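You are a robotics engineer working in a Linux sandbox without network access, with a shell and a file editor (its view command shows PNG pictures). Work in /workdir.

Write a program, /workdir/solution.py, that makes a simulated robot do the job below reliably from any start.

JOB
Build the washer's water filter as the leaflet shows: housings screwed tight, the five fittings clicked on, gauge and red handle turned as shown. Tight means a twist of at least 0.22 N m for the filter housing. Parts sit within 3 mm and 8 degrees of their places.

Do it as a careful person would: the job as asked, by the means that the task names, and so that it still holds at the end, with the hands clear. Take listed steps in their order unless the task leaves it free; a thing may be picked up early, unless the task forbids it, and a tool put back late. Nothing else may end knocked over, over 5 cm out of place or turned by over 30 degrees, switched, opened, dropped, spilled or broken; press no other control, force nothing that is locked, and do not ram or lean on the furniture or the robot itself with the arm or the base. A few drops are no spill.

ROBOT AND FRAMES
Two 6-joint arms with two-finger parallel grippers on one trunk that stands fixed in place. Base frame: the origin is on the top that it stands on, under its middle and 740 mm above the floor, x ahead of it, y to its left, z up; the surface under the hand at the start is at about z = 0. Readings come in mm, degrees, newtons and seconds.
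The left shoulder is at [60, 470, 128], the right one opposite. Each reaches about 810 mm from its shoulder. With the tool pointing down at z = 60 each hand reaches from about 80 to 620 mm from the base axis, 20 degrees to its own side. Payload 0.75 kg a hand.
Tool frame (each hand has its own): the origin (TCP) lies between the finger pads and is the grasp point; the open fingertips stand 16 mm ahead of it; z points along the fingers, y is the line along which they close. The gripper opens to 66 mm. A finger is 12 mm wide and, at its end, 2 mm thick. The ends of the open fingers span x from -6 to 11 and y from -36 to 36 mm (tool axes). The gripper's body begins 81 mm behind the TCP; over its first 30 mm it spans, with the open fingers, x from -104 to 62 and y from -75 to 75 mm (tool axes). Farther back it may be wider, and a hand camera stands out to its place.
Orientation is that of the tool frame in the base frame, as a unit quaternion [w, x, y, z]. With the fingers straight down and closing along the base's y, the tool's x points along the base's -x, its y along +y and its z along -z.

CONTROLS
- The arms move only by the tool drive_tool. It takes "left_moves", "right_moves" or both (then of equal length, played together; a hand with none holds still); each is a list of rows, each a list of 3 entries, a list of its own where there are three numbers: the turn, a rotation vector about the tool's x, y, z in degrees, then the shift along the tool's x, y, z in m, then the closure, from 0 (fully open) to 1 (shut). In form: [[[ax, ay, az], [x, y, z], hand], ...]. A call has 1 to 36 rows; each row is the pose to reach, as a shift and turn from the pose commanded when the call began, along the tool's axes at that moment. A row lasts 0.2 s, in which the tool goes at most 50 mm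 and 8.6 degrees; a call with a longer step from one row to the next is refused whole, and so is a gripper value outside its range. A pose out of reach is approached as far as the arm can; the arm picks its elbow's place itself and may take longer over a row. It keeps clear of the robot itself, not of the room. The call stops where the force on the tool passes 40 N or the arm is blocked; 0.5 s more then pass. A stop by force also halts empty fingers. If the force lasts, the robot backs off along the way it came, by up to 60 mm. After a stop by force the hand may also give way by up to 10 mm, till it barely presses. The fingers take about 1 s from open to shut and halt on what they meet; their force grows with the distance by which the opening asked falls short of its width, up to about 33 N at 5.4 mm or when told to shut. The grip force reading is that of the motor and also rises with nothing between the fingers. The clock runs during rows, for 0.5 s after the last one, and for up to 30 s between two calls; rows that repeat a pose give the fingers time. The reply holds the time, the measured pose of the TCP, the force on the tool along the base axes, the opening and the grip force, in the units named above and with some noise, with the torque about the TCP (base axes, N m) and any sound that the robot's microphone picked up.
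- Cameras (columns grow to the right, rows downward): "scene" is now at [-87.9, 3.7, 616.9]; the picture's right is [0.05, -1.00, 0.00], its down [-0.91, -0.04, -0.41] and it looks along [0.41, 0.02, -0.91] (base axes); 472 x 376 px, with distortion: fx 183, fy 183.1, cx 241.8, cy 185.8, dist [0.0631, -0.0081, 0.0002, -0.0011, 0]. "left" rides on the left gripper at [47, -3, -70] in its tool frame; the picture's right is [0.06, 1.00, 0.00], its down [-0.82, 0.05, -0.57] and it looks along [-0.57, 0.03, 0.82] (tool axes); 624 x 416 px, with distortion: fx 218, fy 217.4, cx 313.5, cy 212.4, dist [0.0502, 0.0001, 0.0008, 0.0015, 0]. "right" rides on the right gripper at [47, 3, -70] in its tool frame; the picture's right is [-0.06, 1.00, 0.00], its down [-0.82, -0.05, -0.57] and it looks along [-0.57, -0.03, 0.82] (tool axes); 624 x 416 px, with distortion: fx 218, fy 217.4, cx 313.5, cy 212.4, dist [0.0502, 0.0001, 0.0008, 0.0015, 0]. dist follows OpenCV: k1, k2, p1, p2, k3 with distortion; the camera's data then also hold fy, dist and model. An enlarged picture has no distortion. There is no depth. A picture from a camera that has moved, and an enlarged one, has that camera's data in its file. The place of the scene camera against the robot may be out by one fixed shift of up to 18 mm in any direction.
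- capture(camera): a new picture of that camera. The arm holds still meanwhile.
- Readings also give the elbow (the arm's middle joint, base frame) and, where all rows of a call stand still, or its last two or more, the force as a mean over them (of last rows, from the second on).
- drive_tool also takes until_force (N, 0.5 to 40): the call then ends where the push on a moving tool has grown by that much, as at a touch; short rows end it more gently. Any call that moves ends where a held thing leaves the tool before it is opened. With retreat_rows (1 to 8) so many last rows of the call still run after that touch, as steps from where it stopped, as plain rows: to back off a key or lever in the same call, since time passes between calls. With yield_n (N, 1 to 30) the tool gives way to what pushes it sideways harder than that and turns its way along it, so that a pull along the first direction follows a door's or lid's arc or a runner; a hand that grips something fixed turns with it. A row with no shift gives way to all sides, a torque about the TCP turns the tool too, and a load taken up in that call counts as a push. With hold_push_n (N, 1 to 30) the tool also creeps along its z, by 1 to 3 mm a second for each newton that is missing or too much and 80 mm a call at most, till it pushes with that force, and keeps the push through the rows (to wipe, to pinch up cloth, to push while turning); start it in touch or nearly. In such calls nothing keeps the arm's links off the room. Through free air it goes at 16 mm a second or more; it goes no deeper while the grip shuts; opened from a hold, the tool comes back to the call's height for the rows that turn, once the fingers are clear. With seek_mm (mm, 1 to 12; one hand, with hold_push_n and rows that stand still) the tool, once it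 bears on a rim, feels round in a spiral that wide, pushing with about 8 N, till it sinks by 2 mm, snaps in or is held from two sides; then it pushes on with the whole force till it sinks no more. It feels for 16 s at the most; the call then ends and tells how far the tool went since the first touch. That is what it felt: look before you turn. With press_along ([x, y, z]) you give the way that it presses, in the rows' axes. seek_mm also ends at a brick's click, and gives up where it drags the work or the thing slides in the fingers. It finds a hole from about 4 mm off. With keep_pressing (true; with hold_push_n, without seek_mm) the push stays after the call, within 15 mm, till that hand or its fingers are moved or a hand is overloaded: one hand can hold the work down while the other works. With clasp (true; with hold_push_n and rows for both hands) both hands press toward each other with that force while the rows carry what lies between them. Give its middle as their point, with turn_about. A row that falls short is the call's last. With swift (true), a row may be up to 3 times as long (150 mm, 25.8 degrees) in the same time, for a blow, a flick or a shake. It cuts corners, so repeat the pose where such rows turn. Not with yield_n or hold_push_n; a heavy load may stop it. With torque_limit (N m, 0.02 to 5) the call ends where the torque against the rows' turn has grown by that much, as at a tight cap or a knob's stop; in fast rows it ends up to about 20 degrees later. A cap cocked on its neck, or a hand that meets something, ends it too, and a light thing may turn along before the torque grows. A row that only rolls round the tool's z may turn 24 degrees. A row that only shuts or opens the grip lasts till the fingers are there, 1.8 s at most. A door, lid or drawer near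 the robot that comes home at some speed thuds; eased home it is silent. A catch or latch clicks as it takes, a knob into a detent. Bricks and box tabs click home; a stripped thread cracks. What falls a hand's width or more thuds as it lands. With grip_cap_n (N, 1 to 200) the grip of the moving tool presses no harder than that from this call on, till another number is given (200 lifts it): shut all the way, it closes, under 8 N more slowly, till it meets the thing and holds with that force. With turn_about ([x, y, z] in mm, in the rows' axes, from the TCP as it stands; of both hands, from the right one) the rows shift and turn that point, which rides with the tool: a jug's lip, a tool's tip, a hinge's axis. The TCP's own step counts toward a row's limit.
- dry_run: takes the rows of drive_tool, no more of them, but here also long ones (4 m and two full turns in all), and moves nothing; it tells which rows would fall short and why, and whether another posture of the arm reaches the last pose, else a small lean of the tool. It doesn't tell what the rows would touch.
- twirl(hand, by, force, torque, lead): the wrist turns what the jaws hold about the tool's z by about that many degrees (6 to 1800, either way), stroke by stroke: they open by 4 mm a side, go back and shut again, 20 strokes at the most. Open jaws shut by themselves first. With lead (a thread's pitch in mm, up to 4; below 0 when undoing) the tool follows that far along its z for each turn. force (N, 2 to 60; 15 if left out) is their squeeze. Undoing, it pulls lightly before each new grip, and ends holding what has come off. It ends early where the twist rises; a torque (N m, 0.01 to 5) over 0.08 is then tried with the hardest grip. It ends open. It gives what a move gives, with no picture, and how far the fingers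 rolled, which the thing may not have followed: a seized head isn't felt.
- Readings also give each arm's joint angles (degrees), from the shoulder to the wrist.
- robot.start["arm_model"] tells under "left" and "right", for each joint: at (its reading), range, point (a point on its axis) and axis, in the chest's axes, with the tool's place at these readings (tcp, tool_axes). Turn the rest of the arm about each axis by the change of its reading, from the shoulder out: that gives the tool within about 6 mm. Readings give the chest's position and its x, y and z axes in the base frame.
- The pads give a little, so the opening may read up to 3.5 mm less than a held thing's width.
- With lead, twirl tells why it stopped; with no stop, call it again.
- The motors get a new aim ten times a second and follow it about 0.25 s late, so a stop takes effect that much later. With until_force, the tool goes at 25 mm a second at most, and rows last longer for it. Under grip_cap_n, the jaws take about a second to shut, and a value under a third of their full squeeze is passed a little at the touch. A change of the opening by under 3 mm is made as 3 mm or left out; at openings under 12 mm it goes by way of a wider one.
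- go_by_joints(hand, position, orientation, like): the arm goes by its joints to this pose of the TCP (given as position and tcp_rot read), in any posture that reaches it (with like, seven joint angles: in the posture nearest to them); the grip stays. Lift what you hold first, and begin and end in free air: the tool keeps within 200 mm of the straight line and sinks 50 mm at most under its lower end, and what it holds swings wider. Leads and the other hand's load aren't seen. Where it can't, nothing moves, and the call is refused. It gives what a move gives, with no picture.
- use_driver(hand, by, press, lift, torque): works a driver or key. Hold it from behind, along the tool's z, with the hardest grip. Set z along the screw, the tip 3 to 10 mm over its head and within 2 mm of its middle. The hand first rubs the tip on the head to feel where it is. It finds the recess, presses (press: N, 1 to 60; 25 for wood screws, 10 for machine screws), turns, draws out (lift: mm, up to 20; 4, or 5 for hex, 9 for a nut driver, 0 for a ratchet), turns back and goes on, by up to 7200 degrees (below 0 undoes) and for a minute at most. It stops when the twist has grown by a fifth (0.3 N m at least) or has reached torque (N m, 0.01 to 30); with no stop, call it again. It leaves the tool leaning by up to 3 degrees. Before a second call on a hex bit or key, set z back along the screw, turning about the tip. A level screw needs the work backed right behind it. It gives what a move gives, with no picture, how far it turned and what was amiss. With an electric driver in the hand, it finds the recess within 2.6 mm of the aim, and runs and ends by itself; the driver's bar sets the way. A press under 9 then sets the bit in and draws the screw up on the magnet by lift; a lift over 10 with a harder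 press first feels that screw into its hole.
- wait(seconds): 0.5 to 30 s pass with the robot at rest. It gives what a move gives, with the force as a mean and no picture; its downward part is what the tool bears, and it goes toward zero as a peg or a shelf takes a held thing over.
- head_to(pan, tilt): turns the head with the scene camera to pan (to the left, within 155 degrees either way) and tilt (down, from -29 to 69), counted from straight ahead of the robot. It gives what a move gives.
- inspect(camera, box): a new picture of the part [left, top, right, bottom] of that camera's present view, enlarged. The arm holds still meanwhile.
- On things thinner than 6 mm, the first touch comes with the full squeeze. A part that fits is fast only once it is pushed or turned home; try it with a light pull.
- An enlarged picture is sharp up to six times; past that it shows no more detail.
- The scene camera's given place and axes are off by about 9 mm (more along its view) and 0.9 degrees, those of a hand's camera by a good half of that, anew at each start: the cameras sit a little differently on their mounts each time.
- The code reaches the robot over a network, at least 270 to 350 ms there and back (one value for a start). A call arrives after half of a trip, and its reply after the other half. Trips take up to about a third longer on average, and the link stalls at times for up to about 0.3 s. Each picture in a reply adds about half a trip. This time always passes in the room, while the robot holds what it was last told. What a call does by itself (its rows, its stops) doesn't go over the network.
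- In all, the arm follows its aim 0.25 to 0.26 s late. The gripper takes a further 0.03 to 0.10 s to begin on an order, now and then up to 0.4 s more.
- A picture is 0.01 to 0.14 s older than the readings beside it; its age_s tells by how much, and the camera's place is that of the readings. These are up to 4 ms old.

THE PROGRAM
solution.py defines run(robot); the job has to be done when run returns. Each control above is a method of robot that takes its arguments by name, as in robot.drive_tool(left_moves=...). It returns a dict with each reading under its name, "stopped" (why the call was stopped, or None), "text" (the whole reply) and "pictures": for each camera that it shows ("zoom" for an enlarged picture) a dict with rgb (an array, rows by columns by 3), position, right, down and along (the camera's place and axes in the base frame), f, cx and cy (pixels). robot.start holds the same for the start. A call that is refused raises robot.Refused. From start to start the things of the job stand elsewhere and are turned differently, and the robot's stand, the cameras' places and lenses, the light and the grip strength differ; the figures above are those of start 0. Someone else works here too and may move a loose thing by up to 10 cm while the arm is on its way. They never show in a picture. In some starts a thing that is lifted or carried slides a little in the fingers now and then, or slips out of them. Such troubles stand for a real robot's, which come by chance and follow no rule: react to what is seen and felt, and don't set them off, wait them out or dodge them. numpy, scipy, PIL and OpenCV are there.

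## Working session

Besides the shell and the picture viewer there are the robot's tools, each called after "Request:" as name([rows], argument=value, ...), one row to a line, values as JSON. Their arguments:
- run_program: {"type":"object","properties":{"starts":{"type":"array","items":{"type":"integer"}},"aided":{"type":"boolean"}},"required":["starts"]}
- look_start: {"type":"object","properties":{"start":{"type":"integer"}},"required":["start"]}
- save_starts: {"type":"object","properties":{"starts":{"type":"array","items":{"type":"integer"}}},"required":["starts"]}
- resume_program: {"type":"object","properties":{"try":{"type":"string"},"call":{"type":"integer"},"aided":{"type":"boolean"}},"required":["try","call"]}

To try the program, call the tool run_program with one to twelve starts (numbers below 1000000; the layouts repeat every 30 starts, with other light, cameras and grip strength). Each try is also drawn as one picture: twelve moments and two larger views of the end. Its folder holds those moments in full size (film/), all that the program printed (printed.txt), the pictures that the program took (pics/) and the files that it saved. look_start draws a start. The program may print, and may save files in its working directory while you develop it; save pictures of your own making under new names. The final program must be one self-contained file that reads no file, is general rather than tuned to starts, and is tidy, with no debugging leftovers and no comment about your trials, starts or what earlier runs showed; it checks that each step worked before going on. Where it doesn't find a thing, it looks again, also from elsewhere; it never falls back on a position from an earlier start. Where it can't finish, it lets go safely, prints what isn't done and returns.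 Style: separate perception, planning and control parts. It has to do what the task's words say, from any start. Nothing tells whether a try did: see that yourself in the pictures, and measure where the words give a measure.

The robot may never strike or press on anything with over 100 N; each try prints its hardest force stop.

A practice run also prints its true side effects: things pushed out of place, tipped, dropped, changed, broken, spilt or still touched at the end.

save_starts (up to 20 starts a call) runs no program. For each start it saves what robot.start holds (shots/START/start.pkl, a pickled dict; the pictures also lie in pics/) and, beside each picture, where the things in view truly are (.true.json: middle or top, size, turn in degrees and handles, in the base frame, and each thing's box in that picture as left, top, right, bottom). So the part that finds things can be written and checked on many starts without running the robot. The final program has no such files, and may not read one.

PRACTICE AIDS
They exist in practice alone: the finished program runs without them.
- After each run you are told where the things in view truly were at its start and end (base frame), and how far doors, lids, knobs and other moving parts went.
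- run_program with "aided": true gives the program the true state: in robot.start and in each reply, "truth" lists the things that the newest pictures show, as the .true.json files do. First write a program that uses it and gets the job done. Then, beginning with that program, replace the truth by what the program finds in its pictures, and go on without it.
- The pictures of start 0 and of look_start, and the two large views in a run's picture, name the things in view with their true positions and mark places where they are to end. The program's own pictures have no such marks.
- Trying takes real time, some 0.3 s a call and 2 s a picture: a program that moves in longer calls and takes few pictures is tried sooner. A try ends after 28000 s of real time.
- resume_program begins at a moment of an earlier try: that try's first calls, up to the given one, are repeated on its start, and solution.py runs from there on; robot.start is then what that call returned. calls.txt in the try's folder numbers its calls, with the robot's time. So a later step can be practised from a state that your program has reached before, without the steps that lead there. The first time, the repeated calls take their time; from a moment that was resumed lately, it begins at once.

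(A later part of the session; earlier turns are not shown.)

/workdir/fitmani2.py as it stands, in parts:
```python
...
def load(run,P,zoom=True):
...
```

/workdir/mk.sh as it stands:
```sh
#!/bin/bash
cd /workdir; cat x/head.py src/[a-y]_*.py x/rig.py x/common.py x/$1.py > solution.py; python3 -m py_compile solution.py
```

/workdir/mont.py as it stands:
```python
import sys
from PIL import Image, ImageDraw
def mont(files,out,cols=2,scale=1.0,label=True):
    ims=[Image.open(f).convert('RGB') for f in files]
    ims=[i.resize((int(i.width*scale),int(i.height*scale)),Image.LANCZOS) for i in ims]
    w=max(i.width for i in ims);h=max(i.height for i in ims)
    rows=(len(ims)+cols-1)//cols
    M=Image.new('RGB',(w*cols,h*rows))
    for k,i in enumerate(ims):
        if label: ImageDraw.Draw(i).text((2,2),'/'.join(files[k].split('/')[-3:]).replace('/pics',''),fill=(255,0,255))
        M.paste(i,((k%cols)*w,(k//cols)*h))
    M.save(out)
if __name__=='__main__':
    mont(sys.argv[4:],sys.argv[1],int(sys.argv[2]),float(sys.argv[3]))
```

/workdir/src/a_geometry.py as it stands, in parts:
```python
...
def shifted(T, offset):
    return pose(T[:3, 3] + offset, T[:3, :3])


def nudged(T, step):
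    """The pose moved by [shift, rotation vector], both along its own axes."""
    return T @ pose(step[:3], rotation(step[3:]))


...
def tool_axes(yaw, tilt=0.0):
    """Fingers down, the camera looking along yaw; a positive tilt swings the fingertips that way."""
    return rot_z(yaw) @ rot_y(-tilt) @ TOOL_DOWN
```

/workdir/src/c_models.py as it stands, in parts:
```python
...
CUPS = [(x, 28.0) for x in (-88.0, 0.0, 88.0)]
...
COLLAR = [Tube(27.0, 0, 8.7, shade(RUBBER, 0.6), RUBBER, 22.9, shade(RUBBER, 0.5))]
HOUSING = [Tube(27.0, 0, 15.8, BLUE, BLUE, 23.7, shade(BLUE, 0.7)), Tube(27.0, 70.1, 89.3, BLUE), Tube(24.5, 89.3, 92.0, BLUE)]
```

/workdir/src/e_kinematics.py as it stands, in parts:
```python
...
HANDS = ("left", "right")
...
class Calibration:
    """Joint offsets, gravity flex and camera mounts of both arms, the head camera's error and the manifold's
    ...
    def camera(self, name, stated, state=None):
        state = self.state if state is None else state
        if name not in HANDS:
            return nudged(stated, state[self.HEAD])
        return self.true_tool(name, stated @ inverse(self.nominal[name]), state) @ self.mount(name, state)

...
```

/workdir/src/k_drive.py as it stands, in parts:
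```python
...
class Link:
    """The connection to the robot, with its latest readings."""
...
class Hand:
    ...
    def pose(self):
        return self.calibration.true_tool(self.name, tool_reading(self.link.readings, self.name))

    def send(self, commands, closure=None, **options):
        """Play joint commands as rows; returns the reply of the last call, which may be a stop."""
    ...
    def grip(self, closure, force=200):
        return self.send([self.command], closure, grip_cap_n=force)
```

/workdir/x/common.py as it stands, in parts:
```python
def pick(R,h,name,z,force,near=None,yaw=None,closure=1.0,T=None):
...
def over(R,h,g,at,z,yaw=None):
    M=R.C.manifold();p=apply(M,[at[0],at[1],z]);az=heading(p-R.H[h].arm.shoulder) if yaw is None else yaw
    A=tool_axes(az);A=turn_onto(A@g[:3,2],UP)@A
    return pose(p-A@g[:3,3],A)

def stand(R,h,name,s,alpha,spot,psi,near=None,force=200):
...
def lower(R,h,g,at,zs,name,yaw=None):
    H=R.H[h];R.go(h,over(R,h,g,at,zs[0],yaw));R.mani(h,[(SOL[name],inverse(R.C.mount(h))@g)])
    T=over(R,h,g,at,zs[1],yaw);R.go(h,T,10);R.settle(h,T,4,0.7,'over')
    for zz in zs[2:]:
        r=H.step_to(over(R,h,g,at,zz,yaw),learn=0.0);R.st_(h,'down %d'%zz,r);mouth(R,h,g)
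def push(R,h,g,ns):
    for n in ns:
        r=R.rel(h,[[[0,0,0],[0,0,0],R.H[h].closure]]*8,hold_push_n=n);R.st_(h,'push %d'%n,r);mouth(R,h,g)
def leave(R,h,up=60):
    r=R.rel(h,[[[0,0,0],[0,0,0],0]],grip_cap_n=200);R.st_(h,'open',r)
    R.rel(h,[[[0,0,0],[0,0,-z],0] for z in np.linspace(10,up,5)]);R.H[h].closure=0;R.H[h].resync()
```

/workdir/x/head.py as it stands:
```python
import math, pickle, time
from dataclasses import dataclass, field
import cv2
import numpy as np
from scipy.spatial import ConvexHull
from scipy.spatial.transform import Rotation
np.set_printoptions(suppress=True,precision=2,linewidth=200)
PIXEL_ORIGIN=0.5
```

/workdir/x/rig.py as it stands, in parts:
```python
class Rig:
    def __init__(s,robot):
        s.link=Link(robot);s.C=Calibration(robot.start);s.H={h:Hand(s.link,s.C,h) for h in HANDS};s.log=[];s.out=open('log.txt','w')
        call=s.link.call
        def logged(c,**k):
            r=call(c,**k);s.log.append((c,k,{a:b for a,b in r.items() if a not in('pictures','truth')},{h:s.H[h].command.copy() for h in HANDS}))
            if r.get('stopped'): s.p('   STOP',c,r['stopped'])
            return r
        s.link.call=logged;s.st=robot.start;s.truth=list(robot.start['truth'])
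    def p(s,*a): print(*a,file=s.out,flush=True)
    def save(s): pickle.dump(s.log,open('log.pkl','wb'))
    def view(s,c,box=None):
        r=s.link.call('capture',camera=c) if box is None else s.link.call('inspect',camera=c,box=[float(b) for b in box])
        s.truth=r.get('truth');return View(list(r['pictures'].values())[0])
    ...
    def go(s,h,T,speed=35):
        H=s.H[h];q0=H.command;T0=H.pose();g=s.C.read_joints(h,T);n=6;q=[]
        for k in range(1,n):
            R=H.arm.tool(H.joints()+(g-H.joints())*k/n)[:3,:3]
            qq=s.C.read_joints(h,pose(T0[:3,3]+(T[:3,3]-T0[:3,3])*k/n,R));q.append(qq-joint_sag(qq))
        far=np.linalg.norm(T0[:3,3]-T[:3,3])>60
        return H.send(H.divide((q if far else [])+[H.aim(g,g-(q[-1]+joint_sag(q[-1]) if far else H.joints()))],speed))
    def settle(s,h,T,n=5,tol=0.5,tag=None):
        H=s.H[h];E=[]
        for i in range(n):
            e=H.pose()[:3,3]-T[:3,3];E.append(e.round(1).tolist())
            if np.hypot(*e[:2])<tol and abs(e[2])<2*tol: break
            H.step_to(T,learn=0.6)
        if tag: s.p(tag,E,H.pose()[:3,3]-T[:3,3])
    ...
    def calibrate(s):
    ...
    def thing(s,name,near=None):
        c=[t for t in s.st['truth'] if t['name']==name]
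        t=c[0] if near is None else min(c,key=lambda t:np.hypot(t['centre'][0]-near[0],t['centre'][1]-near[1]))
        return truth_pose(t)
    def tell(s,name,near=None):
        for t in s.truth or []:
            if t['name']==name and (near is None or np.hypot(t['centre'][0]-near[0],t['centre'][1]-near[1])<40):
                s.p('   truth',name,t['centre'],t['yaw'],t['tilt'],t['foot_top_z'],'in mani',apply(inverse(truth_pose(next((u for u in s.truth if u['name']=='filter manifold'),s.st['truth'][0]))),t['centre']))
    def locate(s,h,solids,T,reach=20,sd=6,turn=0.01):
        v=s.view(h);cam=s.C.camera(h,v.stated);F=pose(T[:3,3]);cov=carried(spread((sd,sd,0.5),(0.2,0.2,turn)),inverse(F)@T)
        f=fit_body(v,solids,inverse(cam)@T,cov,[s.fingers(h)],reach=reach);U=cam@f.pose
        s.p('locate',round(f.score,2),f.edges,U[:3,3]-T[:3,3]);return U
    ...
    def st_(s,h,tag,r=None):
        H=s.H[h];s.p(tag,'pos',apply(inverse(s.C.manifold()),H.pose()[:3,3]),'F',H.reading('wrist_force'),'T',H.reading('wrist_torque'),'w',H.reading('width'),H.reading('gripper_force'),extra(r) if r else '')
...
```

```bash
cd /workdir; cut -c1-380 runs/011_start0/log.txt | tail -n +15
```

```text
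locate 0.85 190 [ 5.42 -0.68  0.91]
locate 0.83 239 [-0.24 -0.47  0.68]
at sealing collar [[-1.7, 1.2, -0.4], [-0.5, 1.0, -0.1], [1.2, -0.7, 1.1]] [-0.7  -0.12 -0.63]
locate 0.78 283 [-0.08 -0.36 -0.29]
grip pos [-252.32   93.76   19.06] F [6.4, -4.8, -0.2] T [0.09, 0.0, -0.02] w 49.1 1.0 
in hand [ 2.12  0.58 17.77]
lifted pos [-254.63   91.95  152.31] F [0.0, 1.1, -6.5] T [-0.21, -0.17, 0.0] w 48.9 0.1 
held 0.01 3 [-2.8  -0.79  0.67 -0.11  0.39 -0.  ]
mani left 0.88 185 [-0.11  0.03 -0.28  0.05  0.01 -0.  ]
over [[0.5, 0.1, 0.3]] [0.45 0.15 0.35]
down 53 pos [-88.78  28.17  70.82] F [1.4, -1.5, 4.5] T [0.24, 0.11, 0.02] w 48.9 0.1 
     mouth [-88.21  28.74  53.73]
down 45 pos [-88.91  28.03  63.4 ] F [1.7, -2.1, 4.3] T [0.29, 0.18, 0.04] w 48.9 0.1 
     mouth [-88.35  28.6   46.31]
down 37 pos [-88.59  28.14  54.07] F [0.8, -2.5, 4.7] T [0.26, 0.16, -0.02] w 48.9 0.0 
     mouth [-88.02  28.71  36.98]
down 34 pos [-88.52  27.95  51.96] F [0.6, -2.0, 10.7] T [0.39, 0.06, 0.02] w 48.9 0.1 
     mouth [-87.95  28.52  34.87]
locate 0.91 154 [ 4.02 -1.2   0.1 ]
locate 0.9 179 [ 0.12 -0.29  0.43]
at carbon cartridge [[0.9, 0.0, 2.7], [0.8, 0.2, 2.3], [-2.4, 0.8, -0.3]] [0.14 1.49 1.16]
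locate 0.83 198 [ 0.01 -0.24  0.19]
grip pos [-123.43  199.     81.3 ] F [-3.8, 2.8, 2.7] T [0.24, 0.08, 0.02] w 33.3 33.0 
in hand [ 2.28 -1.85 80.58]
lifted pos [-121.4   198.69  170.55] F [-9.0, 10.1, -5.3] T [-0.13, -0.04, -0.02] w 33.3 33.2 
held 0.83 192 [-1.92  0.79  0.15  0.13  0.19 -0.02]
mani left 0.84 150 [-0.29  0.15 -0.28  0.06 -0.02  0.07]
over [[-1.1, 0.6, -1.5], [-0.7, -0.7, -0.5], [0.3, -1.0, -0.7], [0.4, 0.7, -2.4]] [ 0.41 -0.55  0.99]
down 64 pos [-85.02  30.96 141.74] F [1.3, -2.2, 3.8] T [0.26, 0.16, 0.0] w 33.3 33.2 
     mouth [-88.73  26.97  61.37]
down 56 pos [-85.67  31.2  132.03] F [2.2, -3.5, 10.1] T [0.25, 0.25, -0.02] w 33.3 32.8 
     mouth [-89.61  27.43  51.67]
down 50 pos [-85.31  31.1  130.15] F [3.0, -4.2, 10.6] T [0.34, 0.28, -0.02] w 33.3 32.1 
     mouth [-89.    27.59  49.75]
down 44 pos [-84.96  31.43 124.66] F [3.3, -4.6, 12.0] T [0.35, 0.12, -0.03] w 33.3 32.4 
     mouth [-88.07  28.27  44.23]
down 40 pos [-84.6   31.64 124.17] F [1.0, -2.1, 13.9] T [0.52, 0.26, -0.02] w 33.3 32.7 
     mouth [-87.47  28.75  43.72]
   truth carbon cartridge [262.0, 82.0, 88.0] -49.0 1 [42.0, 135.0] in mani [-87.22  28.76  88.  ]
push 5 pos [-84.46  31.89 123.98] F [0.1, 2.4, 9.7] T [0.26, 0.09, -0.01] w 33.3 32.8 
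     mouth [-87.29  29.15  43.52]
push 10 pos [-84.37  31.93 123.18] F [1.6, -1.3, 11.7] T [0.44, 0.18, -0.04] w 33.3 32.4 
     mouth [-87.04  29.14  42.71]
push 20 pos [-84.03  32.35 116.01] F [-0.8, 1.6, 26.2] T [0.64, 0.25, -0.01] w 33.3 32.8 
     mouth [-85.97  30.37  35.5 ]
   truth carbon cartridge [262.0, 82.0, 81.0] -48.0 2 [34.0, 127.0] in mani [-87.22  28.76  81.  ]
open pos [-83.99  31.65 102.92] F [1.9, -1.9, 3.6] T [0.27, 0.1, -0.02] w 66.0 0.0 
locate 0.52 145 [ 4.73 -2.67  0.56]
locate 0.46 159 [ 0.01 -0.38  0.65]
at filter housing [[-0.5, 0.8, -0.3]] [-0.52  0.78 -0.28]
locate 0.25 95 [-0.2  -0.47 -0.22]
grip pos [-317.86  176.98   25.13] F [-1.0, -0.5, 5.5] T [0.11, -0.16, 0.11] w 50.7 33.3 
in hand [59.79  2.19 24.66] [-0.91  0.   -0.42]
held 0.32 119 [-0.96 -2.12 -1.55  0.2   0.7   0.12]
slack 37.25097651566213 [  11.95   25.18  113.54   67.81   77.05 -137.75]
held 0.4 148 [ 0.2   0.1  -0.39  0.12 -0.55  0.  ]
   truth filter housing [366.0, 224.0, 75.0] 73.0 1 [29.0, 122.0] in mani [-253.42   86.7    75.  ]
down 3 pos [-249.73   87.12   75.79] F [1.6, 1.1, 11.3] T [0.24, 0.14, -0.15] w 50.7 32.6 
     mouth [369.65 221.52   9.18] [0.   0.02 1.  ]
down 0 pos [-249.58   87.67   75.59] F [-3.5, 2.6, 17.3] T [0.21, 0.2, 0.11] w 50.7 32.8 
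     mouth [369.99 220.95   8.96] [0.01 0.02 1.  ]
down -2 pos [-249.33   88.58   75.39] F [-13.0, 7.4, 16.9] T [0.15, 0.38, 0.0] w 50.7 32.6 
     mouth [371.04 220.43   8.76] [0.   0.03 1.  ]
   truth filter housing [368.0, 223.0, 55.0] 72.0 1 [9.0, 102.0] in mani [-253.05   88.9    55.  ]
open pos [-249.05   88.99   65.35] F [-8.1, 2.4, 2.9] T [-0.24, 0.19, -0.15] w 65.5 0.0 
   truth filter housing [368.0, 223.0, 55.0] 72.0 0 [9.0, 102.0] in mani [-253.05   88.9    55.  ]
   truth filter housing [368.0, 223.0, 55.0] 72.0 0 [9.0, 102.0] in mani [-253.05   88.9    55.  ]
locate 0.28 42 [ 8.21 -5.15  0.12]
locate 0.15 25 [ 1.55 -1.55  0.53]
at filter housing [[-1.0, 1.3, 0.4], [0.3, 0.9, 0.2]] [0.28 0.89 0.17]
locate 0.0 0 [-0.02  0.   -0.  ]
grip pos [-249.17  102.97   67.14] F [-9.2, 5.6, 0.8] T [-0.13, -0.23, 0.01] w 51.0 33.2 
in hand [ 4.75 -0.99 66.46]
lifted pos [-248.14  100.3   153.35] F [-0.1, 1.2, -6.5] T [-0.21, -0.21, 0.01] w 51.0 32.8 
held 0.05 11 [-0.28 -0.04  3.29 -0.95  0.37 -0.02]
mani left 0.37 56 [-0.23  0.24 -0.2   0.13  0.01 -0.03]
over [[2.2, -1.3, 2.5], [1.7, -1.5, 2.1], [1.4, -1.4, 1.5], [1.5, -1.3, 1.3]] [0.26 1.21 0.9 ]
down 58 pos [-84.64  31.54 119.39] F [4.9, -5.8, 6.8] T [0.29, 0.09, -0.06] w 50.4 30.8 
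     mouth [-87.61  28.64  56.17]
down 55 pos [-85.67  30.5  115.88] F [4.4, -5.8, 6.1] T [0.3, 0.17, 0.07] w 50.2 31.0 
     mouth [-88.83  27.4   52.68]
down 52 pos [-84.51  30.53 113.26] F [-5.2, 10.1, -1.7] T [0.25, 0.13, 0.03] w 50.2 31.4 
     mouth [-87.97  27.38  50.08]
   truth filter housing [255.0, 93.0, 102.0] 50.0 4 [54.0, 150.0] in mani [-93.7   22.03 102.  ]
push 5 pos [-79.61  35.13 108.62] F [0.1, -2.0, 7.6] T [0.04, 0.04, -0.05] w 50.2 30.5 
     mouth [-81.8   33.22  45.33]
   truth filter housing [258.0, 87.0, 98.0] 50.0 3 [50.0, 145.0] in mani [-88.76  26.56  98.  ]
CALL 147
   STOP twirl the force on the tool changed by as much as was asked; the commanded pose is now the measured one
twirl pos [-91.33  34.43 117.89] F [-3.0, 6.2, -4.0] T [-0.27, -0.14, -0.03] w 65.8 0.1 stopped: the force on the tool changed by as much as was asked; the commanded pose is now the measured one | fingers rolled: 176.0 | strokes: 4
     mouth [-90.13  39.71  54.77]
   truth filter housing [289.0, 72.0, 96.0] -131.0 0 [49.0, 142.0] in mani [-88.27  28.8   96.  ]
   truth filter manifold [228.0, 2.0, 34.0] -113.0 0 [0.0, 68.0] in mani [ 0.  0. 34.]
   STOP twirl the arm has no room for the strokes
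twirl pos [-93.31  36.2   95.15] F [-4.2, 5.3, -0.2] T [-0.98, 0.52, 0.06] w 46.0 20.5 fingers rolled: 3.0 | strokes: 3 | stopped: the arm has no room for the strokes
     mouth [-93.49  40.23  31.92]
   truth filter housing [288.0, 72.0, 96.0] -93.0 0 [50.0, 142.0] in mani [-87.88  27.88  96.  ]
   truth filter manifold [228.0, 2.0, 34.0] -113.0 0 [0.0, 68.0] in mani [ 0.  0. 34.]
twirl pos [-91.29  36.99  78.15] F [-0.1, 1.0, 2.5] T [0.0, 0.03, -0.02] w 65.8 0.1 fingers rolled: 8.0 | strokes: 3
     mouth [-92.17  40.25  14.89]
   truth filter housing [289.0, 73.0, 96.0] -83.0 0 [50.0, 142.0] in mani [-88.27  28.8   96.  ]
   truth filter manifold [228.0, 3.0, 34.0] -113.0 0 [0.0, 68.0] in mani [ 0.  0. 34.]
   STOP twirl the arm has no room for the strokes
twirl pos [-98.68  41.51  73.35] F [0.7, 3.3, 1.6] T [-0.54, 0.79, 0.11] w 47.8 22.8 fingers rolled: 3.0 | strokes: 3 | stopped: the arm has no room for the strokes
     mouth [-101.41   43.47   10.08]
   truth filter housing [289.0, 73.0, 96.0] -62.0 0 [50.0, 142.0] in mani [-86.96  28.27  96.  ]
   truth filter manifold [229.0, 4.0, 34.0] -113.0 0 [0.0, 68.0] in mani [ 0.  0. 34.]
   STOP twirl the force on the tool changed by as much as was asked; the commanded pose is now the measured one
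twirl pos [-96.31  41.36  73.25] F [-0.7, 1.0, -0.2] T [-0.31, -0.07, 0.0] w 65.8 0.1 stopped: the force on the tool changed by as much as was asked; the commanded pose is now the measured one | fingers rolled: 0.0 | strokes: 0
     mouth [-99.34  43.64  10.01]
   truth filter housing [289.0, 73.0, 96.0] -39.0 0 [50.0, 142.0] in mani [-86.96  28.27  96.  ]
   truth filter manifold [229.0, 4.0, 34.0] -113.0 0 [0.0, 68.0] in mani [ 0.  0. 34.]
   STOP twirl the arm has no room for the strokes
twirl pos [-94.5   36.68  75.19] F [0.0, -4.5, 4.2] T [-0.2, 0.04, 0.15] w 45.5 20.8 fingers rolled: 3.0 | strokes: 3 | stopped: the arm has no room for the strokes
     mouth [-99.26  36.05  12.01]
   truth filter housing [292.0, 75.0, 97.0] 10.0 0 [50.0, 143.0] in mani [-88.27  28.8   97.  ]
   truth filter manifold [231.0, 5.0, 34.0] -113.0 0 [0.0, 68.0] in mani [-0.  0. 34.]
twirl pos [-92.54  35.08  74.52] F [0.8, -3.3, 1.0] T [0.02, 0.08, 0.03] w 66.0 0.1 fingers rolled: 3.0 | strokes: 3
     mouth [-96.68  34.7   11.3 ]
   truth filter housing [291.0, 74.0, 97.0] 18.0 0 [50.0, 143.0] in mani [-87.35  29.19  97.  ]
   truth filter manifold [230.0, 5.0, 34.0] -113.0 0 [0.0, 68.0] in mani [ 0.  0. 34.]
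twirl pos [-91.9   33.2   75.59] F [0.2, -1.4, 0.3] T [0.09, -0.02, 0.01] w 66.0 0.0 fingers rolled: 11.0 | strokes: 3
     mouth [-95.14  31.69  12.34]
   truth filter housing [293.0, 74.0, 97.0] 11.0 0 [50.0, 143.0] in mani [-87.85  27.66  97.  ]
   truth filter manifold [232.0, 5.0, 34.0] -114.0 0 [0.0, 68.0] in mani [ 0.  0. 34.]
open pos [-91.9   33.2   75.69] F [0.0, -1.0, -0.5] T [0.05, -0.07, -0.01] w 66.0 0.1 
locate 0.68 40 [ 1.73 -2.4  -0.4 ]
locate 0.65 98 [-1.77  0.73  0.07]
at inlet coupling [[0.0, 1.8, 4.1], [-1.2, 0.6, 2.4], [-1.3, 0.7, 1.9]] [-1.09 -0.11  1.53]
locate 0.43 70 [-0.09  0.23  0.64]
grip pos [ 43.75 161.38  22.3 ] F [-16.6, -13.7, 0.9] T [0.13, -0.19, -0.11] w 23.9 33.6 
in hand [-3.22 -1.09 17.87] [ 0.66 -0.   -0.75]
held 0.43 70 [ 0.54 -0.84  1.    0.29 -0.9  -0.16]
slack 45.270224643080624 [ 74.06  24.73 109.43 -44.    65.54 -49.94]
held 0.78 127 [-0.22 -0.48 -0.22 -0.69  0.59 -0.05]
   truth inlet coupling [288.0, -160.0, 51.0] 152.0 1 [30.0, 72.0] in mani [127.96 118.27  51.  ]
down 3 pos [129.48 114.71  31.83] F [6.5, -2.5, 26.2] T [1.26, 3.52, -0.43] w 23.9 33.8 
     mouth [ 292.96 -155.61   16.92] [-0.   -0.03  1.  ]
down 0 pos [128.47 114.62  31.43] F [5.5, -1.5, 27.7] T [1.03, 3.26, -0.49] w 23.9 33.0 
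     mouth [ 293.17 -154.53   16.49] [-0.   -0.04  1.  ]
down -2 pos [127.49 114.75  29.82] F [2.1, -8.6, 32.3] T [1.91, 4.13, 0.19] w 23.9 33.3 
     mouth [ 293.59 -153.58   14.87] [-0.   -0.04  1.  ]
   truth inlet coupling [291.0, -155.0, 36.0] 152.0 3 [14.0, 58.0] in mani [122.17 118.98  36.  ]
open pos [127.18 114.76  29.71] F [4.3, -1.3, 31.6] T [1.64, 4.18, -0.18] w 66.0 0.1 
   truth inlet coupling [285.0, -162.0, 21.0] 147.0 0 [0.0, 42.0] in mani [131.01 116.34  21.  ]
   truth inlet coupling [285.0, -162.0, 21.0] 147.0 0 [0.0, 42.0] in mani [130.6  117.26  21.  ]
locate 0.85 76 [ 3.02  0.12 -0.15]
locate 0.78 87 [-0.09  0.41 -0.09]
   STOP drive_tool stopped in row 5 (right hand): the force on the tool passed its limit at 51 N (the readings are from after the stop); the commanded pose is now the measured one
at valve handle [[5.5, 2.0, 18.5], [5.2, 2.1, 18.5], [3.8, 2.7, 17.7]] [ 4.29  3.19 18.1 ]
locate 0.79 105 [ 0.34 -0.28 -0.3 ]
grip pos [205.8  143.36  34.12] F [-0.4, 1.6, 14.1] T [0.73, 0.81, 0.01] w 0.0 23.3 stops so far: 1, the hardest at 51 N
in hand [ 9.07  5.83 38.6 ] [-0.74 -0.02 -0.67]
held 0.0 0 [-0.  0. -0.  0.  0. -0.]
slack 35.95301734993458 [ 71.85  18.08 121.3  -46.15  71.34 139.05]
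held 0.01 0 [ 0.3  -1.3   2.3  -1.46 -0.62 -0.15]
   truth valve handle [300.0, -245.0, 12.0] -137.0 90 [-6.0, 29.0] in mani [200.32 164.72  12.  ]
down 3 pos [212.97 135.57  47.25] F [1.5, 2.7, 3.9] T [-0.22, -0.09, -0.05] w 0.0 23.0 stops so far: 1, the hardest at 51 N
     mouth [ 302.29 -247.45   16.77] [-0.03 -0.    1.  ]
down 0 pos [212.74 135.2   43.92] F [1.6, 1.5, 4.1] T [-0.19, -0.09, -0.07] w 0.0 23.4 stops so far: 1, the hardest at 51 N
     mouth [ 301.92 -247.19   13.4 ] [-0.03 -0.    1.  ]
down -2 pos [212.96 135.17  42.61] F [0.6, 1.8, 5.0] T [-0.21, -0.04, -0.09] w 0.0 23.1 stops so far: 1, the hardest at 51 N
     mouth [ 301.77 -247.37   12.05] [-0.03 -0.    1.  ]
   truth valve handle [300.0, -245.0, 12.0] -137.0 90 [-6.0, 29.0] in mani [200.32 164.72  12.  ]
open pos [213.47 135.22  42.61] F [0.3, -1.8, -0.1] T [0.19, 0.07, 0.17] w 66.0 0.0 stops so far: 1, the hardest at 51 N
   truth valve handle [300.0, -245.0, 12.0] -137.0 90 [-6.0, 29.0] in mani [200.32 164.72  12.  ]
   truth valve handle [300.0, -245.0, 12.0] -137.0 90 [-6.0, 29.0] in mani [200.32 164.72  12.  ]
```

```bash
cd /workdir; sed -n '1,4p;140,152p' runs/011_start0/calls.txt | cut -c1-200; python3 - <<'EOF'
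import pickle
L=pickle.load(open('runs/011_start0/log.pkl','rb'))
for i in range(142,150): print(i+1,L[i][0],L[i][2].get('time_s'))
EOF
ls runs/011_start0/pics/*.png | xargs -n1 basename | tr '\n' ' '
```

```text
1 1.0 s go_by_joints
2 2.1 s go_by_joints
3 3.2 s drive_tool
4 5.2 s drive_tool
140 205.2 s drive_tool
141 206.2 s drive_tool
142 207.2 s drive_tool
143 208.3 s drive_tool
144 209.3 s drive_tool
145 209.6 s capture
146 212.2 s drive_tool
147 212.5 s capture
148 267.1 s twirl
149 267.4 s capture
150 325.2 s twirl
151 325.5 s capture
152 385.1 s twirl
143 drive_tool 208.3
144 drive_tool 209.3
145 capture None
146 drive_tool 212.2
147 capture None
148 twirl 267.1
149 capture None
150 twirl 325.2
000_left.png 000_right.png 000_scene.png 010_left.png 013_left.png 017_left.png 019_left.png 022_left.png 024_left.png 030_right.png 033_right.png 037_right.png 039_right.png 042_right.png 044_right.png 053_left.png 055_left.png 061_left.png 065_left.png 067_left.png 077_left.png 080_left.png 083_left.png 088_left.png 092_left.png 094_left.png 107_left.png 112_left.png 120_left.png 123_left.png 125_left.png 128_left.png 132_left.png 137_left.png 140_left.png 143_left.png 147_left.png 149_left.png 152_left.png 156_left.png 163_left.png 173_left.png 176_left.png 179_left.png 182_left.png 185_left.png 188_left.png 191_left.png 194_left.png 197_left.png 200_left.png 210_right.png 212_right.png 217_right.png 221_right.png 224_right.png 229_right.png 231_right.png 234_right.png 237_right.png 239_right.png 244_right.png 247_right.png 252_right.png 257_right.png 259_right.png 262_right.png 
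```

```bash
cd /workdir/runs/011_start0/pics; python3 /workdir/mont.py /workdir/v/a.png 2 1 120_left.png 125_left.png 132_left.png 143_left.png 147_left.png 152_left.png 163_left.png 173_left.png
```

```text
(no output)
```

View /workdir/v/a.png

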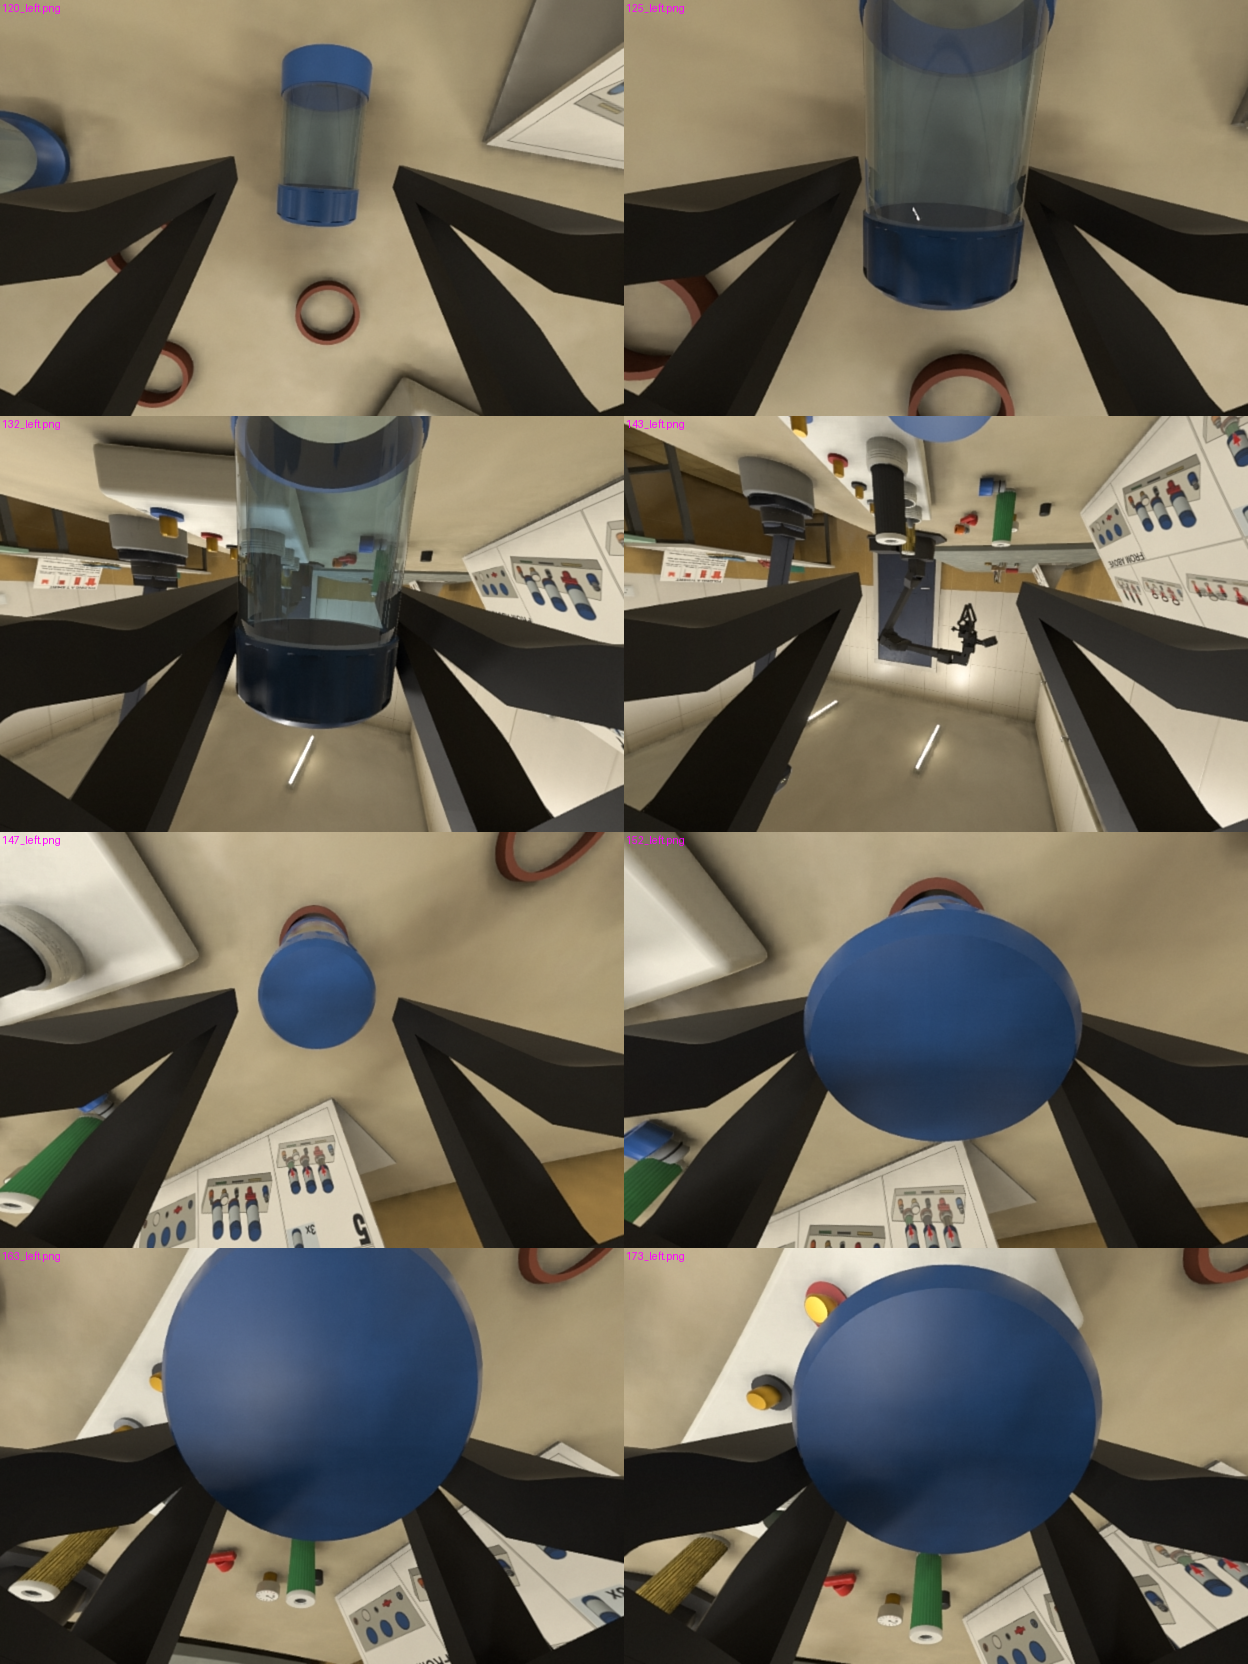

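```bash
cd /workdir
python3 - <<'EOF'
s=open('/workdir/x/rig.py').read()
s=s.replace("{h:s.H[h].command.copy() for h in HANDS}))","{h:s.H[h].command.copy() for h in HANDS},s.C.state.copy(),s.C.covariance.astype(np.float32)))")
s=s.replace("def __init__(s,robot):\n        s.link=Link(robot);s.C=Calibration(robot.start);","def __init__(s,robot,start=None):\n        s.link=Link(robot);s.C=Calibration(start or robot.start);")
s=s.replace("s.st=robot.start;s.truth=list(robot.start['truth'])","s.st=start or robot.start;s.truth=list(robot.start.get('truth',[]))")
open('/workdir/x/rig.py','w').write(s)
EOF
cat > x/e8.py <<'EOF'
def run(robot):
    R=Rig(robot);R.calibrate()
    try:
        h='left';H=R.H[h];name='sealing collar';T=R.thing(name,(370,223));az=-38
        def G(T,z): return nudged(pose(T[:3,3]+[0,0,z],tool_axes(az)),[-3,0,0,0,0,0])
        for z,cl,f in((17.5,1-49/66,200),(17.5,1-45/66,200),(17.5,1-40/66,200),(17.5,1,1),(17.5,1,2),(17.5,1,3),(20,1,3)):
            R.go(h,G(T,70));T=R.locate(h,COLLAR,T);T[2,3]=0;R.go(h,G(T,z),10);R.settle(h,G(T,z),2,1.0)
            r=H.grip(cl,f);R.st_(h,'grip %s %s %s'%(z,cl,f),r);H.send([H.command]*5);R.st_(h,'  later');R.go(h,G(T,50),10);R.st_(h,'  up');H.send([H.command]*10);R.st_(h,'  later');R.view(h);R.tell(name,T[:2,3])
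            R.go(h,G(T,z+0.5),10);H.grip(0);R.go(h,G(T,50),10)
        T=R.locate(h,COLLAR,T);T[2,3]=0
        g,s=pick(R,h,name,17.5,3,T=T);g=pose(s[:3,3],s[:3,:3])
        lower(R,h,g,CUPS[0],[90,72,68,64,61,53,45,37,34],name);H.grip(0.0);R.go(h,shifted(H.pose(),[0,0,60]),10);R.view(h);R.tell(name,(261,84))
        name='carbon cartridge';g,s=pick(R,h,name,80,200);g=pose(g[:3,3],s[:3,:3])
        lower(R,h,g,CUPS[0],[90,72,64,56],name);push(R,h,g,(10,15,20,25));R.view(h);R.tell(name);leave(R,h)
        name='filter housing';T=stand(R,h,name,62,-25,(370,223),-110,near=(489,262))
        T=R.locate(h,HOUSING,T) if 0 else T
        g,s=pick(R,h,name,86,200,T=T);g=pose(s[:3,3],s[:3,:3]);R.go(h,shifted(H.pose(),[0,0,85]))
        R.go(h,over(R,h,g,CUPS[0],145));R.settle(h,over(R,h,g,CUPS[0],140),3,1.5)
        for z in (120,100): R.go(h,over(R,h,g,CUPS[0],z),10)
        lower(R,h,g,CUPS[0],[80,62,58,55,52,49,46],name);R.view(h);R.tell(name,(261,84));H.grip(0);R.view(h);R.tell(name,(261,84))
        R.p('CALL',len(R.log))
    finally: R.save()
EOF
./mk.sh e8
```

```text
(no output)
```

Request:
run_program(starts=[0], aided=true)

```text
start 0: the program ran to its end; ended at 377 s after 233 calls; force stops 1, the hardest at 46 N; side effects: none; picture: runs/012_start0/film.png
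truly, at the start (base frame, mm): filter manifold middle [209.0, 7.0, 34.0], turned -107.0 degrees; sealing collar middle [389.0, 377.0, 5.0], turned -160.0 degrees; sediment cartridge middle [129.0, -248.0, 46.0], turned 86.0 degrees; sealing collar middle [281.0, 355.0, 5.0], turned -132.0 degrees; carbon cartridge middle [432.0, 68.0, 46.0], turned -35.0 degrees; sealing collar middle [370.0, 223.0, 5.0], turned 127.0 degrees; resin cartridge middle [380.0, -140.0, 46.0], turned 62.0 degrees; filter housing middle [489.0, 262.0, 27.0], turned 9.0 degrees; filter housing middle [80.0, 280.0, 27.0], turned -42.0 degrees; filter housing middle [439.0, 482.0, 27.0], turned -87.0 degrees; inlet coupling middle [360.0, -81.0, 13.0], turned -8.0 degrees; outlet coupling middle [257.0, -341.0, 13.0], turned -41.0 degrees; valve handle middle [295.0, -249.0, 12.0], turned -137.0 degrees; bleed cap middle [456.0, -222.0, 10.0], turned -34.0 degrees; pressure gauge middle [389.0, -276.0, 17.0], turned 112.0 degrees; filter leaflet middle [623.0, -65.0, 133.0], turned -89.0 degrees
truly, at the end (base frame, mm): filter manifold middle [209.0, 8.0, 34.0], turned -107.0 degrees; sealing collar middle [389.0, 377.0, 5.0], turned -160.0 degrees; sediment cartridge middle [129.0, -248.0, 46.0], turned 86.0 degrees; sealing collar middle [281.0, 355.0, 5.0], turned -132.0 degrees; carbon cartridge middle [262.0, 82.0, 81.0], turned -46.0 degrees; sealing collar middle [494.0, 172.0, 27.0], turned -32.0 degrees; resin cartridge middle [380.0, -140.0, 46.0], turned 62.0 degrees; filter housing middle [261.0, 84.0, 97.0], turned 43.0 degrees; filter housing middle [80.0, 280.0, 27.0], turned -42.0 degrees; filter housing middle [439.0, 482.0, 27.0], turned -87.0 degrees; inlet coupling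 middle [360.0, -81.0, 13.0], turned -8.0 degrees; outlet coupling middle [257.0, -341.0, 13.0], turned -41.0 degrees; valve handle middle [295.0, -249.0, 12.0], turned -137.0 degrees; bleed cap middle [456.0, -222.0, 10.0], turned -34.0 degrees; pressure gauge middle [389.0, -276.0, 17.0], turned 112.0 degrees; filter leaflet middle [623.0, -65.0, 133.0], turned -89.0 degrees
```

```bash
cd /workdir; cut -c1-260 runs/012_start0/log.txt | tail -n +15 | sed 's/ T \[[^]]*\]//; s/stops so far.*//'
```

```text
locate 0.84 197 [ 5.07 -0.86  1.04]
grip 17.5 0.25757575757575757 200 pos [-253.48   96.     18.95] F [-6.4, 5.0, 0.7] w 49.1 0.8 
  later pos [-253.43   96.54   19.16] F [-6.2, 4.2, 0.9] w 49.1 0.8 
  up pos [-252.89   95.66   52.36] F [1.0, -0.7, -6.5] w 48.9 0.1 
  later pos [-252.52   96.49   53.57] F [1.0, -1.6, -5.6] w 48.9 0.1 
   truth sealing collar [372.0, 224.0, 5.0] 133.0 0 [0.0, 9.0] in mani [-255.17   92.43    5.  ]
locate 0.82 194 [1.15 0.08 0.89]
grip 17.5 0.31818181818181823 200 pos [-256.34   96.41   16.92] F [2.9, -0.9, 11.0] w 45.5 3.4 
  later pos [-256.34   96.41   16.92] F [2.8, -1.1, 10.8] w 45.5 3.7 
  up pos [-252.11   96.51   52.35] F [-0.7, 0.4, -7.1] w 45.0 0.3 
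  later pos [-251.59   97.19   54.06] F [0.8, -0.5, -5.5] w 44.7 0.1 
   truth sealing collar [374.0, 221.0, 5.0] 131.0 0 [0.0, 9.0] in mani [-252.89   95.22    5.  ]
locate 0.04 8 [1.61 5.39 0.01]
grip 17.5 0.3939393939393939 200 pos [-259.23   95.25   17.05] F [-1.4, -0.2, 7.0] w 41.1 3.5 
  later pos [-259.37   95.31   17.05] F [-2.4, 0.0, 8.4] w 40.8 2.9 
  up pos [-259.19   96.94   49.64] F [-0.7, 0.5, -6.6] w 40.0 0.0 
  later pos [-259.05   97.5    51.66] F [0.7, -1.1, -5.6] w 40.0 0.0 
   truth sealing collar [387.0, 238.0, 27.0] 146.0 90 [-5.0, 58.0] in mani [-272.95  102.68   27.  ]
locate 0.0 0 [-0.36  0.23 -0.  ]
grip 17.5 1 1 pos [-262.9    96.15   17.04] F [3.9, -0.7, 11.1] w 48.4 2.5 
  later pos [-262.9    96.15   17.05] F [3.4, -0.7, 9.5] w 48.4 2.6 
  up pos [-255.9    97.48   53.16] F [4.4, -2.5, -4.3] w 22.6 0.2 
  later pos [-254.85   97.89   54.08] F [2.3, -1.1, -3.9] w 0.0 10.7 
locate 0.0 0 [-1.03 -0.12 -0.  ]
grip 17.5 1 2 pos [-262.53   95.32   17.14] F [5.5, -1.1, 9.7] w 57.2 1.2 
  later pos [-262.53   95.32   17.15] F [4.4, -1.1, 8.5] w 57.2 1.2 
  up pos [-257.36   95.07   55.  ] F [3.8, -1.8, -5.1] w 34.8 0.1 
  later pos [-256.72   94.73   56.51] F [2.1, -0.8, -4.1] w 0.0 7.6 
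locate 0.0 0 [-0.49 -0.03 -0.  ]
grip 17.5 1 3 pos [-260.66   94.41   16.84] F [5.9, -1.7, 8.6] w 39.8 3.2 
  later pos [-260.76   94.38   16.95] F [5.2, -0.3, 8.6] w 39.8 1.7 
  up pos [-257.36   94.76   52.27] F [-0.6, 1.1, -6.5] w 20.0 0.1 
  later pos [-256.73   95.46   54.59] F [2.5, -1.8, -4.7] w 0.0 5.0 
locate 0.0 0 [-0.25 -0.01 -0.  ]
grip 20 1 3 pos [-259.54   91.4    19.96] F [3.7, -2.7, -2.7] w 0.0 25.4 
  later pos [-259.58   91.49   20.26] F [2.0, -2.4, -4.1] w 0.0 26.0 
  up pos [-257.59   94.48   52.37] F [-1.0, 0.4, -6.7] w 0.0 25.9 
  later pos [-257.31   94.88   53.47] F [0.7, 0.3, -5.9] w 0.0 25.7 
locate 0.0 0 [-0.46 -0.14 -0.  ]
locate 0.0 0 [ 0.44 -0.06  0.  ]
locate 0.0 0 [ 0.  0. -0.]
at sealing collar [[-0.7, 1.1, -0.4], [-0.0, 0.4, 1.1]] [-0.05  0.36  1.14]
locate 0.0 0 [-0.03 -0.01  0.  ]
grip pos [-258.14   95.04   18.84] F [-4.2, 4.9, 0.9] w 0.0 0.1 
in hand [ 4.28 -0.21 18.85]
lifted pos [-256.69   91.61  150.71] F [0.3, 0.1, -5.7] w 0.0 0.1 
held 0.01 1 [ 0.16  0.03 -0.12  0.02 -0.11 -0.  ]
mani left 0.68 187 [-0.14 -0.05 -0.28  0.05 -0.02  0.01]
over [[0.2, 1.6, -0.2], [-1.1, 0.8, -1.7], [-0.2, -0.8, -0.2], [0.4, -1.2, 1.0]] [-0.68  0.5   0.68]
down 68 pos [-85.46  29.46  87.62] F [1.3, -1.8, 4.7] w 0.0 0.0 
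     mouth [-88.53  26.45  68.78]
down 64 pos [-85.78  29.48  85.71] F [-5.9, 7.4, 6.3] w 0.0 0.0 
     mouth [-88.88  26.4   66.88]
down 61 pos [-85.75  29.71  85.71] F [-0.7, -0.9, 19.7] w 0.0 0.1 
     mouth [-88.7   26.58  66.87]
down 53 pos [-85.73  29.39  85.75] F [-1.2, 2.7, 27.9] w 0.0 0.1 
     mouth [-88.64  26.49  66.86]
   STOP drive_tool stopped in row 1 (left hand): the force on the tool passed its limit at 46 N (the readings are from after the stop); the commanded pose is now the measured one
down 45 pos [-85.94  29.44  85.78] F [-1.8, 1.3, -2.3] w 0.0 0.1 
     mouth [-88.7   26.64  66.85]
down 37 pos [-85.68  29.62  85.78] F [2.0, -4.3, 13.7] w 0.0 0.1 
     mouth [-88.39  26.85  66.85]
down 34 pos [-85.64  29.52  85.89] F [-0.8, -0.4, 17.1] w 0.0 0.1 
     mouth [-88.33  26.83  66.95]
locate 0.92 138 [ 4.11 -0.99  0.04]
locate 0.92 152 [ 0.07 -0.46  0.12]
at carbon cartridge [[-2.9, -0.8, 43.2], [-4.2, -2.3, 32.9], [-2.5, 0.5, 25.3]] [ 0.24 -1.54 27.8 ]
locate 0.91 182 [-0.07  0.03  0.48]
grip pos [-120.96  201.22  108.17] F [-4.7, 4.1, 1.2] w 33.0 32.1 
in hand [ 10.73  -0.52 107.14]
lifted pos [-121.83  196.4   170.55] F [-13.8, 16.9, -8.1] w 33.0 32.7 
held 0.84 162 [ 0.22  0.47  0.47  0.05 -0.13 -0.04]
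mani left 0.85 239 [-0.6   0.44 -0.24  0.06  0.02  0.1 ]
over [[-1.4, -0.2, 21.9], [0.2, 0.5, 19.9], [-1.2, -0.1, 17.9], [0.3, 0.9, 14.1]] [0.2  0.25 9.47]
down 64 pos [-83.8   30.36 176.84] F [0.2, -1.2, 4.3] w 33.0 32.7 
     mouth [-87.32  25.99  69.79]
down 56 pos [-84.5   31.42 169.05] F [0.1, -2.1, 5.2] w 33.0 32.5 
     mouth [-88.12  27.52  61.99]
push 10 pos [-82.92  33.69 153.18] F [2.3, -4.9, 11.0] w 33.0 32.8 
     mouth [-85.71  31.12  46.05]
push 15 pos [-81.81  34.67 143.19] F [1.3, -1.7, 14.4] w 33.0 33.0 
     mouth [-83.74  32.75  36.03]
push 20 pos [-81.86  34.55 142.72] F [-0.3, -0.6, 22.9] w 33.0 33.1 
     mouth [-83.34  33.39  35.54]
push 25 pos [-81.48  35.08 139.74] F [1.4, -1.1, 27.2] w 33.3 32.9 
     mouth [-82.31  34.63  32.55]
   truth carbon cartridge [262.0, 82.0, 81.0] -46.0 3 [34.0, 128.0] in mani [-87.22  28.76  81.  ]
open pos [-83.12  34.09 120.61] F [1.0, -0.9, 3.8] w 66.0 0.0 
locate 0.5 139 [ 4.06 -2.72  0.46]
locate 0.44 156 [ 0.24 -0.13  0.5 ]
at filter housing [[-0.7, 0.4, -0.2]] [-0.71  0.38 -0.21]
locate 0.25 94 [-0.22 -0.69  0.06]
grip pos [-316.86  177.55   25.95] F [-3.9, 1.4, 3.4] w 51.2 32.9 
in hand [59.21  1.15 25.49] [-0.9   0.   -0.43]
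held 0.3 113 [-0.65 -1.25 -1.59  0.24  0.72  0.05]
slack 37.29140156381834 [  11.83   25.13  113.5    67.59   77.   -137.71]
held 0.38 144 [-1.59 -0.7  -0.03 -0.68 -0.35 -0.01]
   truth filter housing [366.0, 225.0, 75.0] 66.0 1 [28.0, 122.0] in mani [-254.38   86.4    75.  ]
down 3 pos [-249.88   88.27   69.71] F [-7.3, 1.2, 3.2] w 50.7 32.0 
     mouth [370.34 223.31   3.66] [0.01 0.   1.  ]
down 0 pos [-249.47   89.     66.49] F [-9.1, 1.7, 2.8] w 50.7 32.1 
     mouth [370.84 222.3    0.41] [0.01 0.01 1.  ]
down -2 pos [-249.32   89.57   66.49] F [-7.5, 3.9, 6.1] w 50.7 32.0 
     mouth [371.23 222.01   0.41] [0.01 0.01 1.  ]
   truth filter housing [369.0, 223.0, 47.0] 67.0 1 [0.0, 93.0] in mani [-253.34   89.86   47.  ]
open pos [-249.43   90.27   64.18] F [-8.0, 1.3, 3.0] w 65.8 0.2 
   truth filter housing [369.0, 223.0, 46.0] 67.0 0 [0.0, 93.0] in mani [-253.34   89.86   46.  ]
   truth filter housing [369.0, 223.0, 46.0] 67.0 0 [0.0, 93.0] in mani [-253.34   89.86   46.  ]
locate 0.84 96 [ 2.75 -0.44 -0.16]
locate 0.82 123 [ 0.04 -0.21  0.42]
at filter housing [[0.3, 0.5, -1.6]] [ 0.26  0.52 -1.64]
locate 0.77 132 [-0.18 -0.25  0.55]
grip pos [-252.89   92.96   82.8 ] F [5.2, -2.8, 8.4] w 52.5 32.8 
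in hand [ 2.2  -0.49 82.01]
lifted pos [-253.09   93.83  152.13] F [0.0, 1.0, -6.5] w 52.5 33.3 
held 0.79 138 [-0.47 -0.74  0.37  0.13 -0.02 -0.01]
mani left 0.76 109 [ 0.08  0.09 -0.32  0.05 -0.07  0.05]
over [[-0.1, 0.2, -3.1], [2.5, -4.3, 5.3], [0.7, -0.1, -0.1]] [ 0.67 -0.12 -0.15]
down 58 pos [-85.94  29.56 136.94] F [1.1, -0.9, 4.4] w 52.5 33.1 
     mouth [-87.64  27.49  54.94]
down 55 pos [-86.6   30.01 136.55] F [6.4, -12.7, 1.4] w 52.5 33.0 
     mouth [-87.94  28.01  54.54]
down 52 pos [-87.29  29.91 134.55] F [1.9, -5.6, 14.3] w 52.5 33.1 
     mouth [-88.57  28.06  52.54]
down 49 pos [-87.26  29.82 134.56] F [1.6, -1.7, 19.0] w 52.5 33.3 
     mouth [-88.34  28.08  52.54]
down 46 pos [-87.35  29.79 134.47] F [2.4, -0.6, 21.8] w 52.5 32.6 
     mouth [-88.19  28.33  52.45]
   truth filter housing [261.0, 84.0, 97.0] 43.0 0 [50.0, 143.0] in mani [-87.88  27.51  97.  ]
   truth filter housing [261.0, 84.0, 97.0] 43.0 0 [51.0, 143.0] in mani [-87.88  27.51  97.  ]
CALL 233
```

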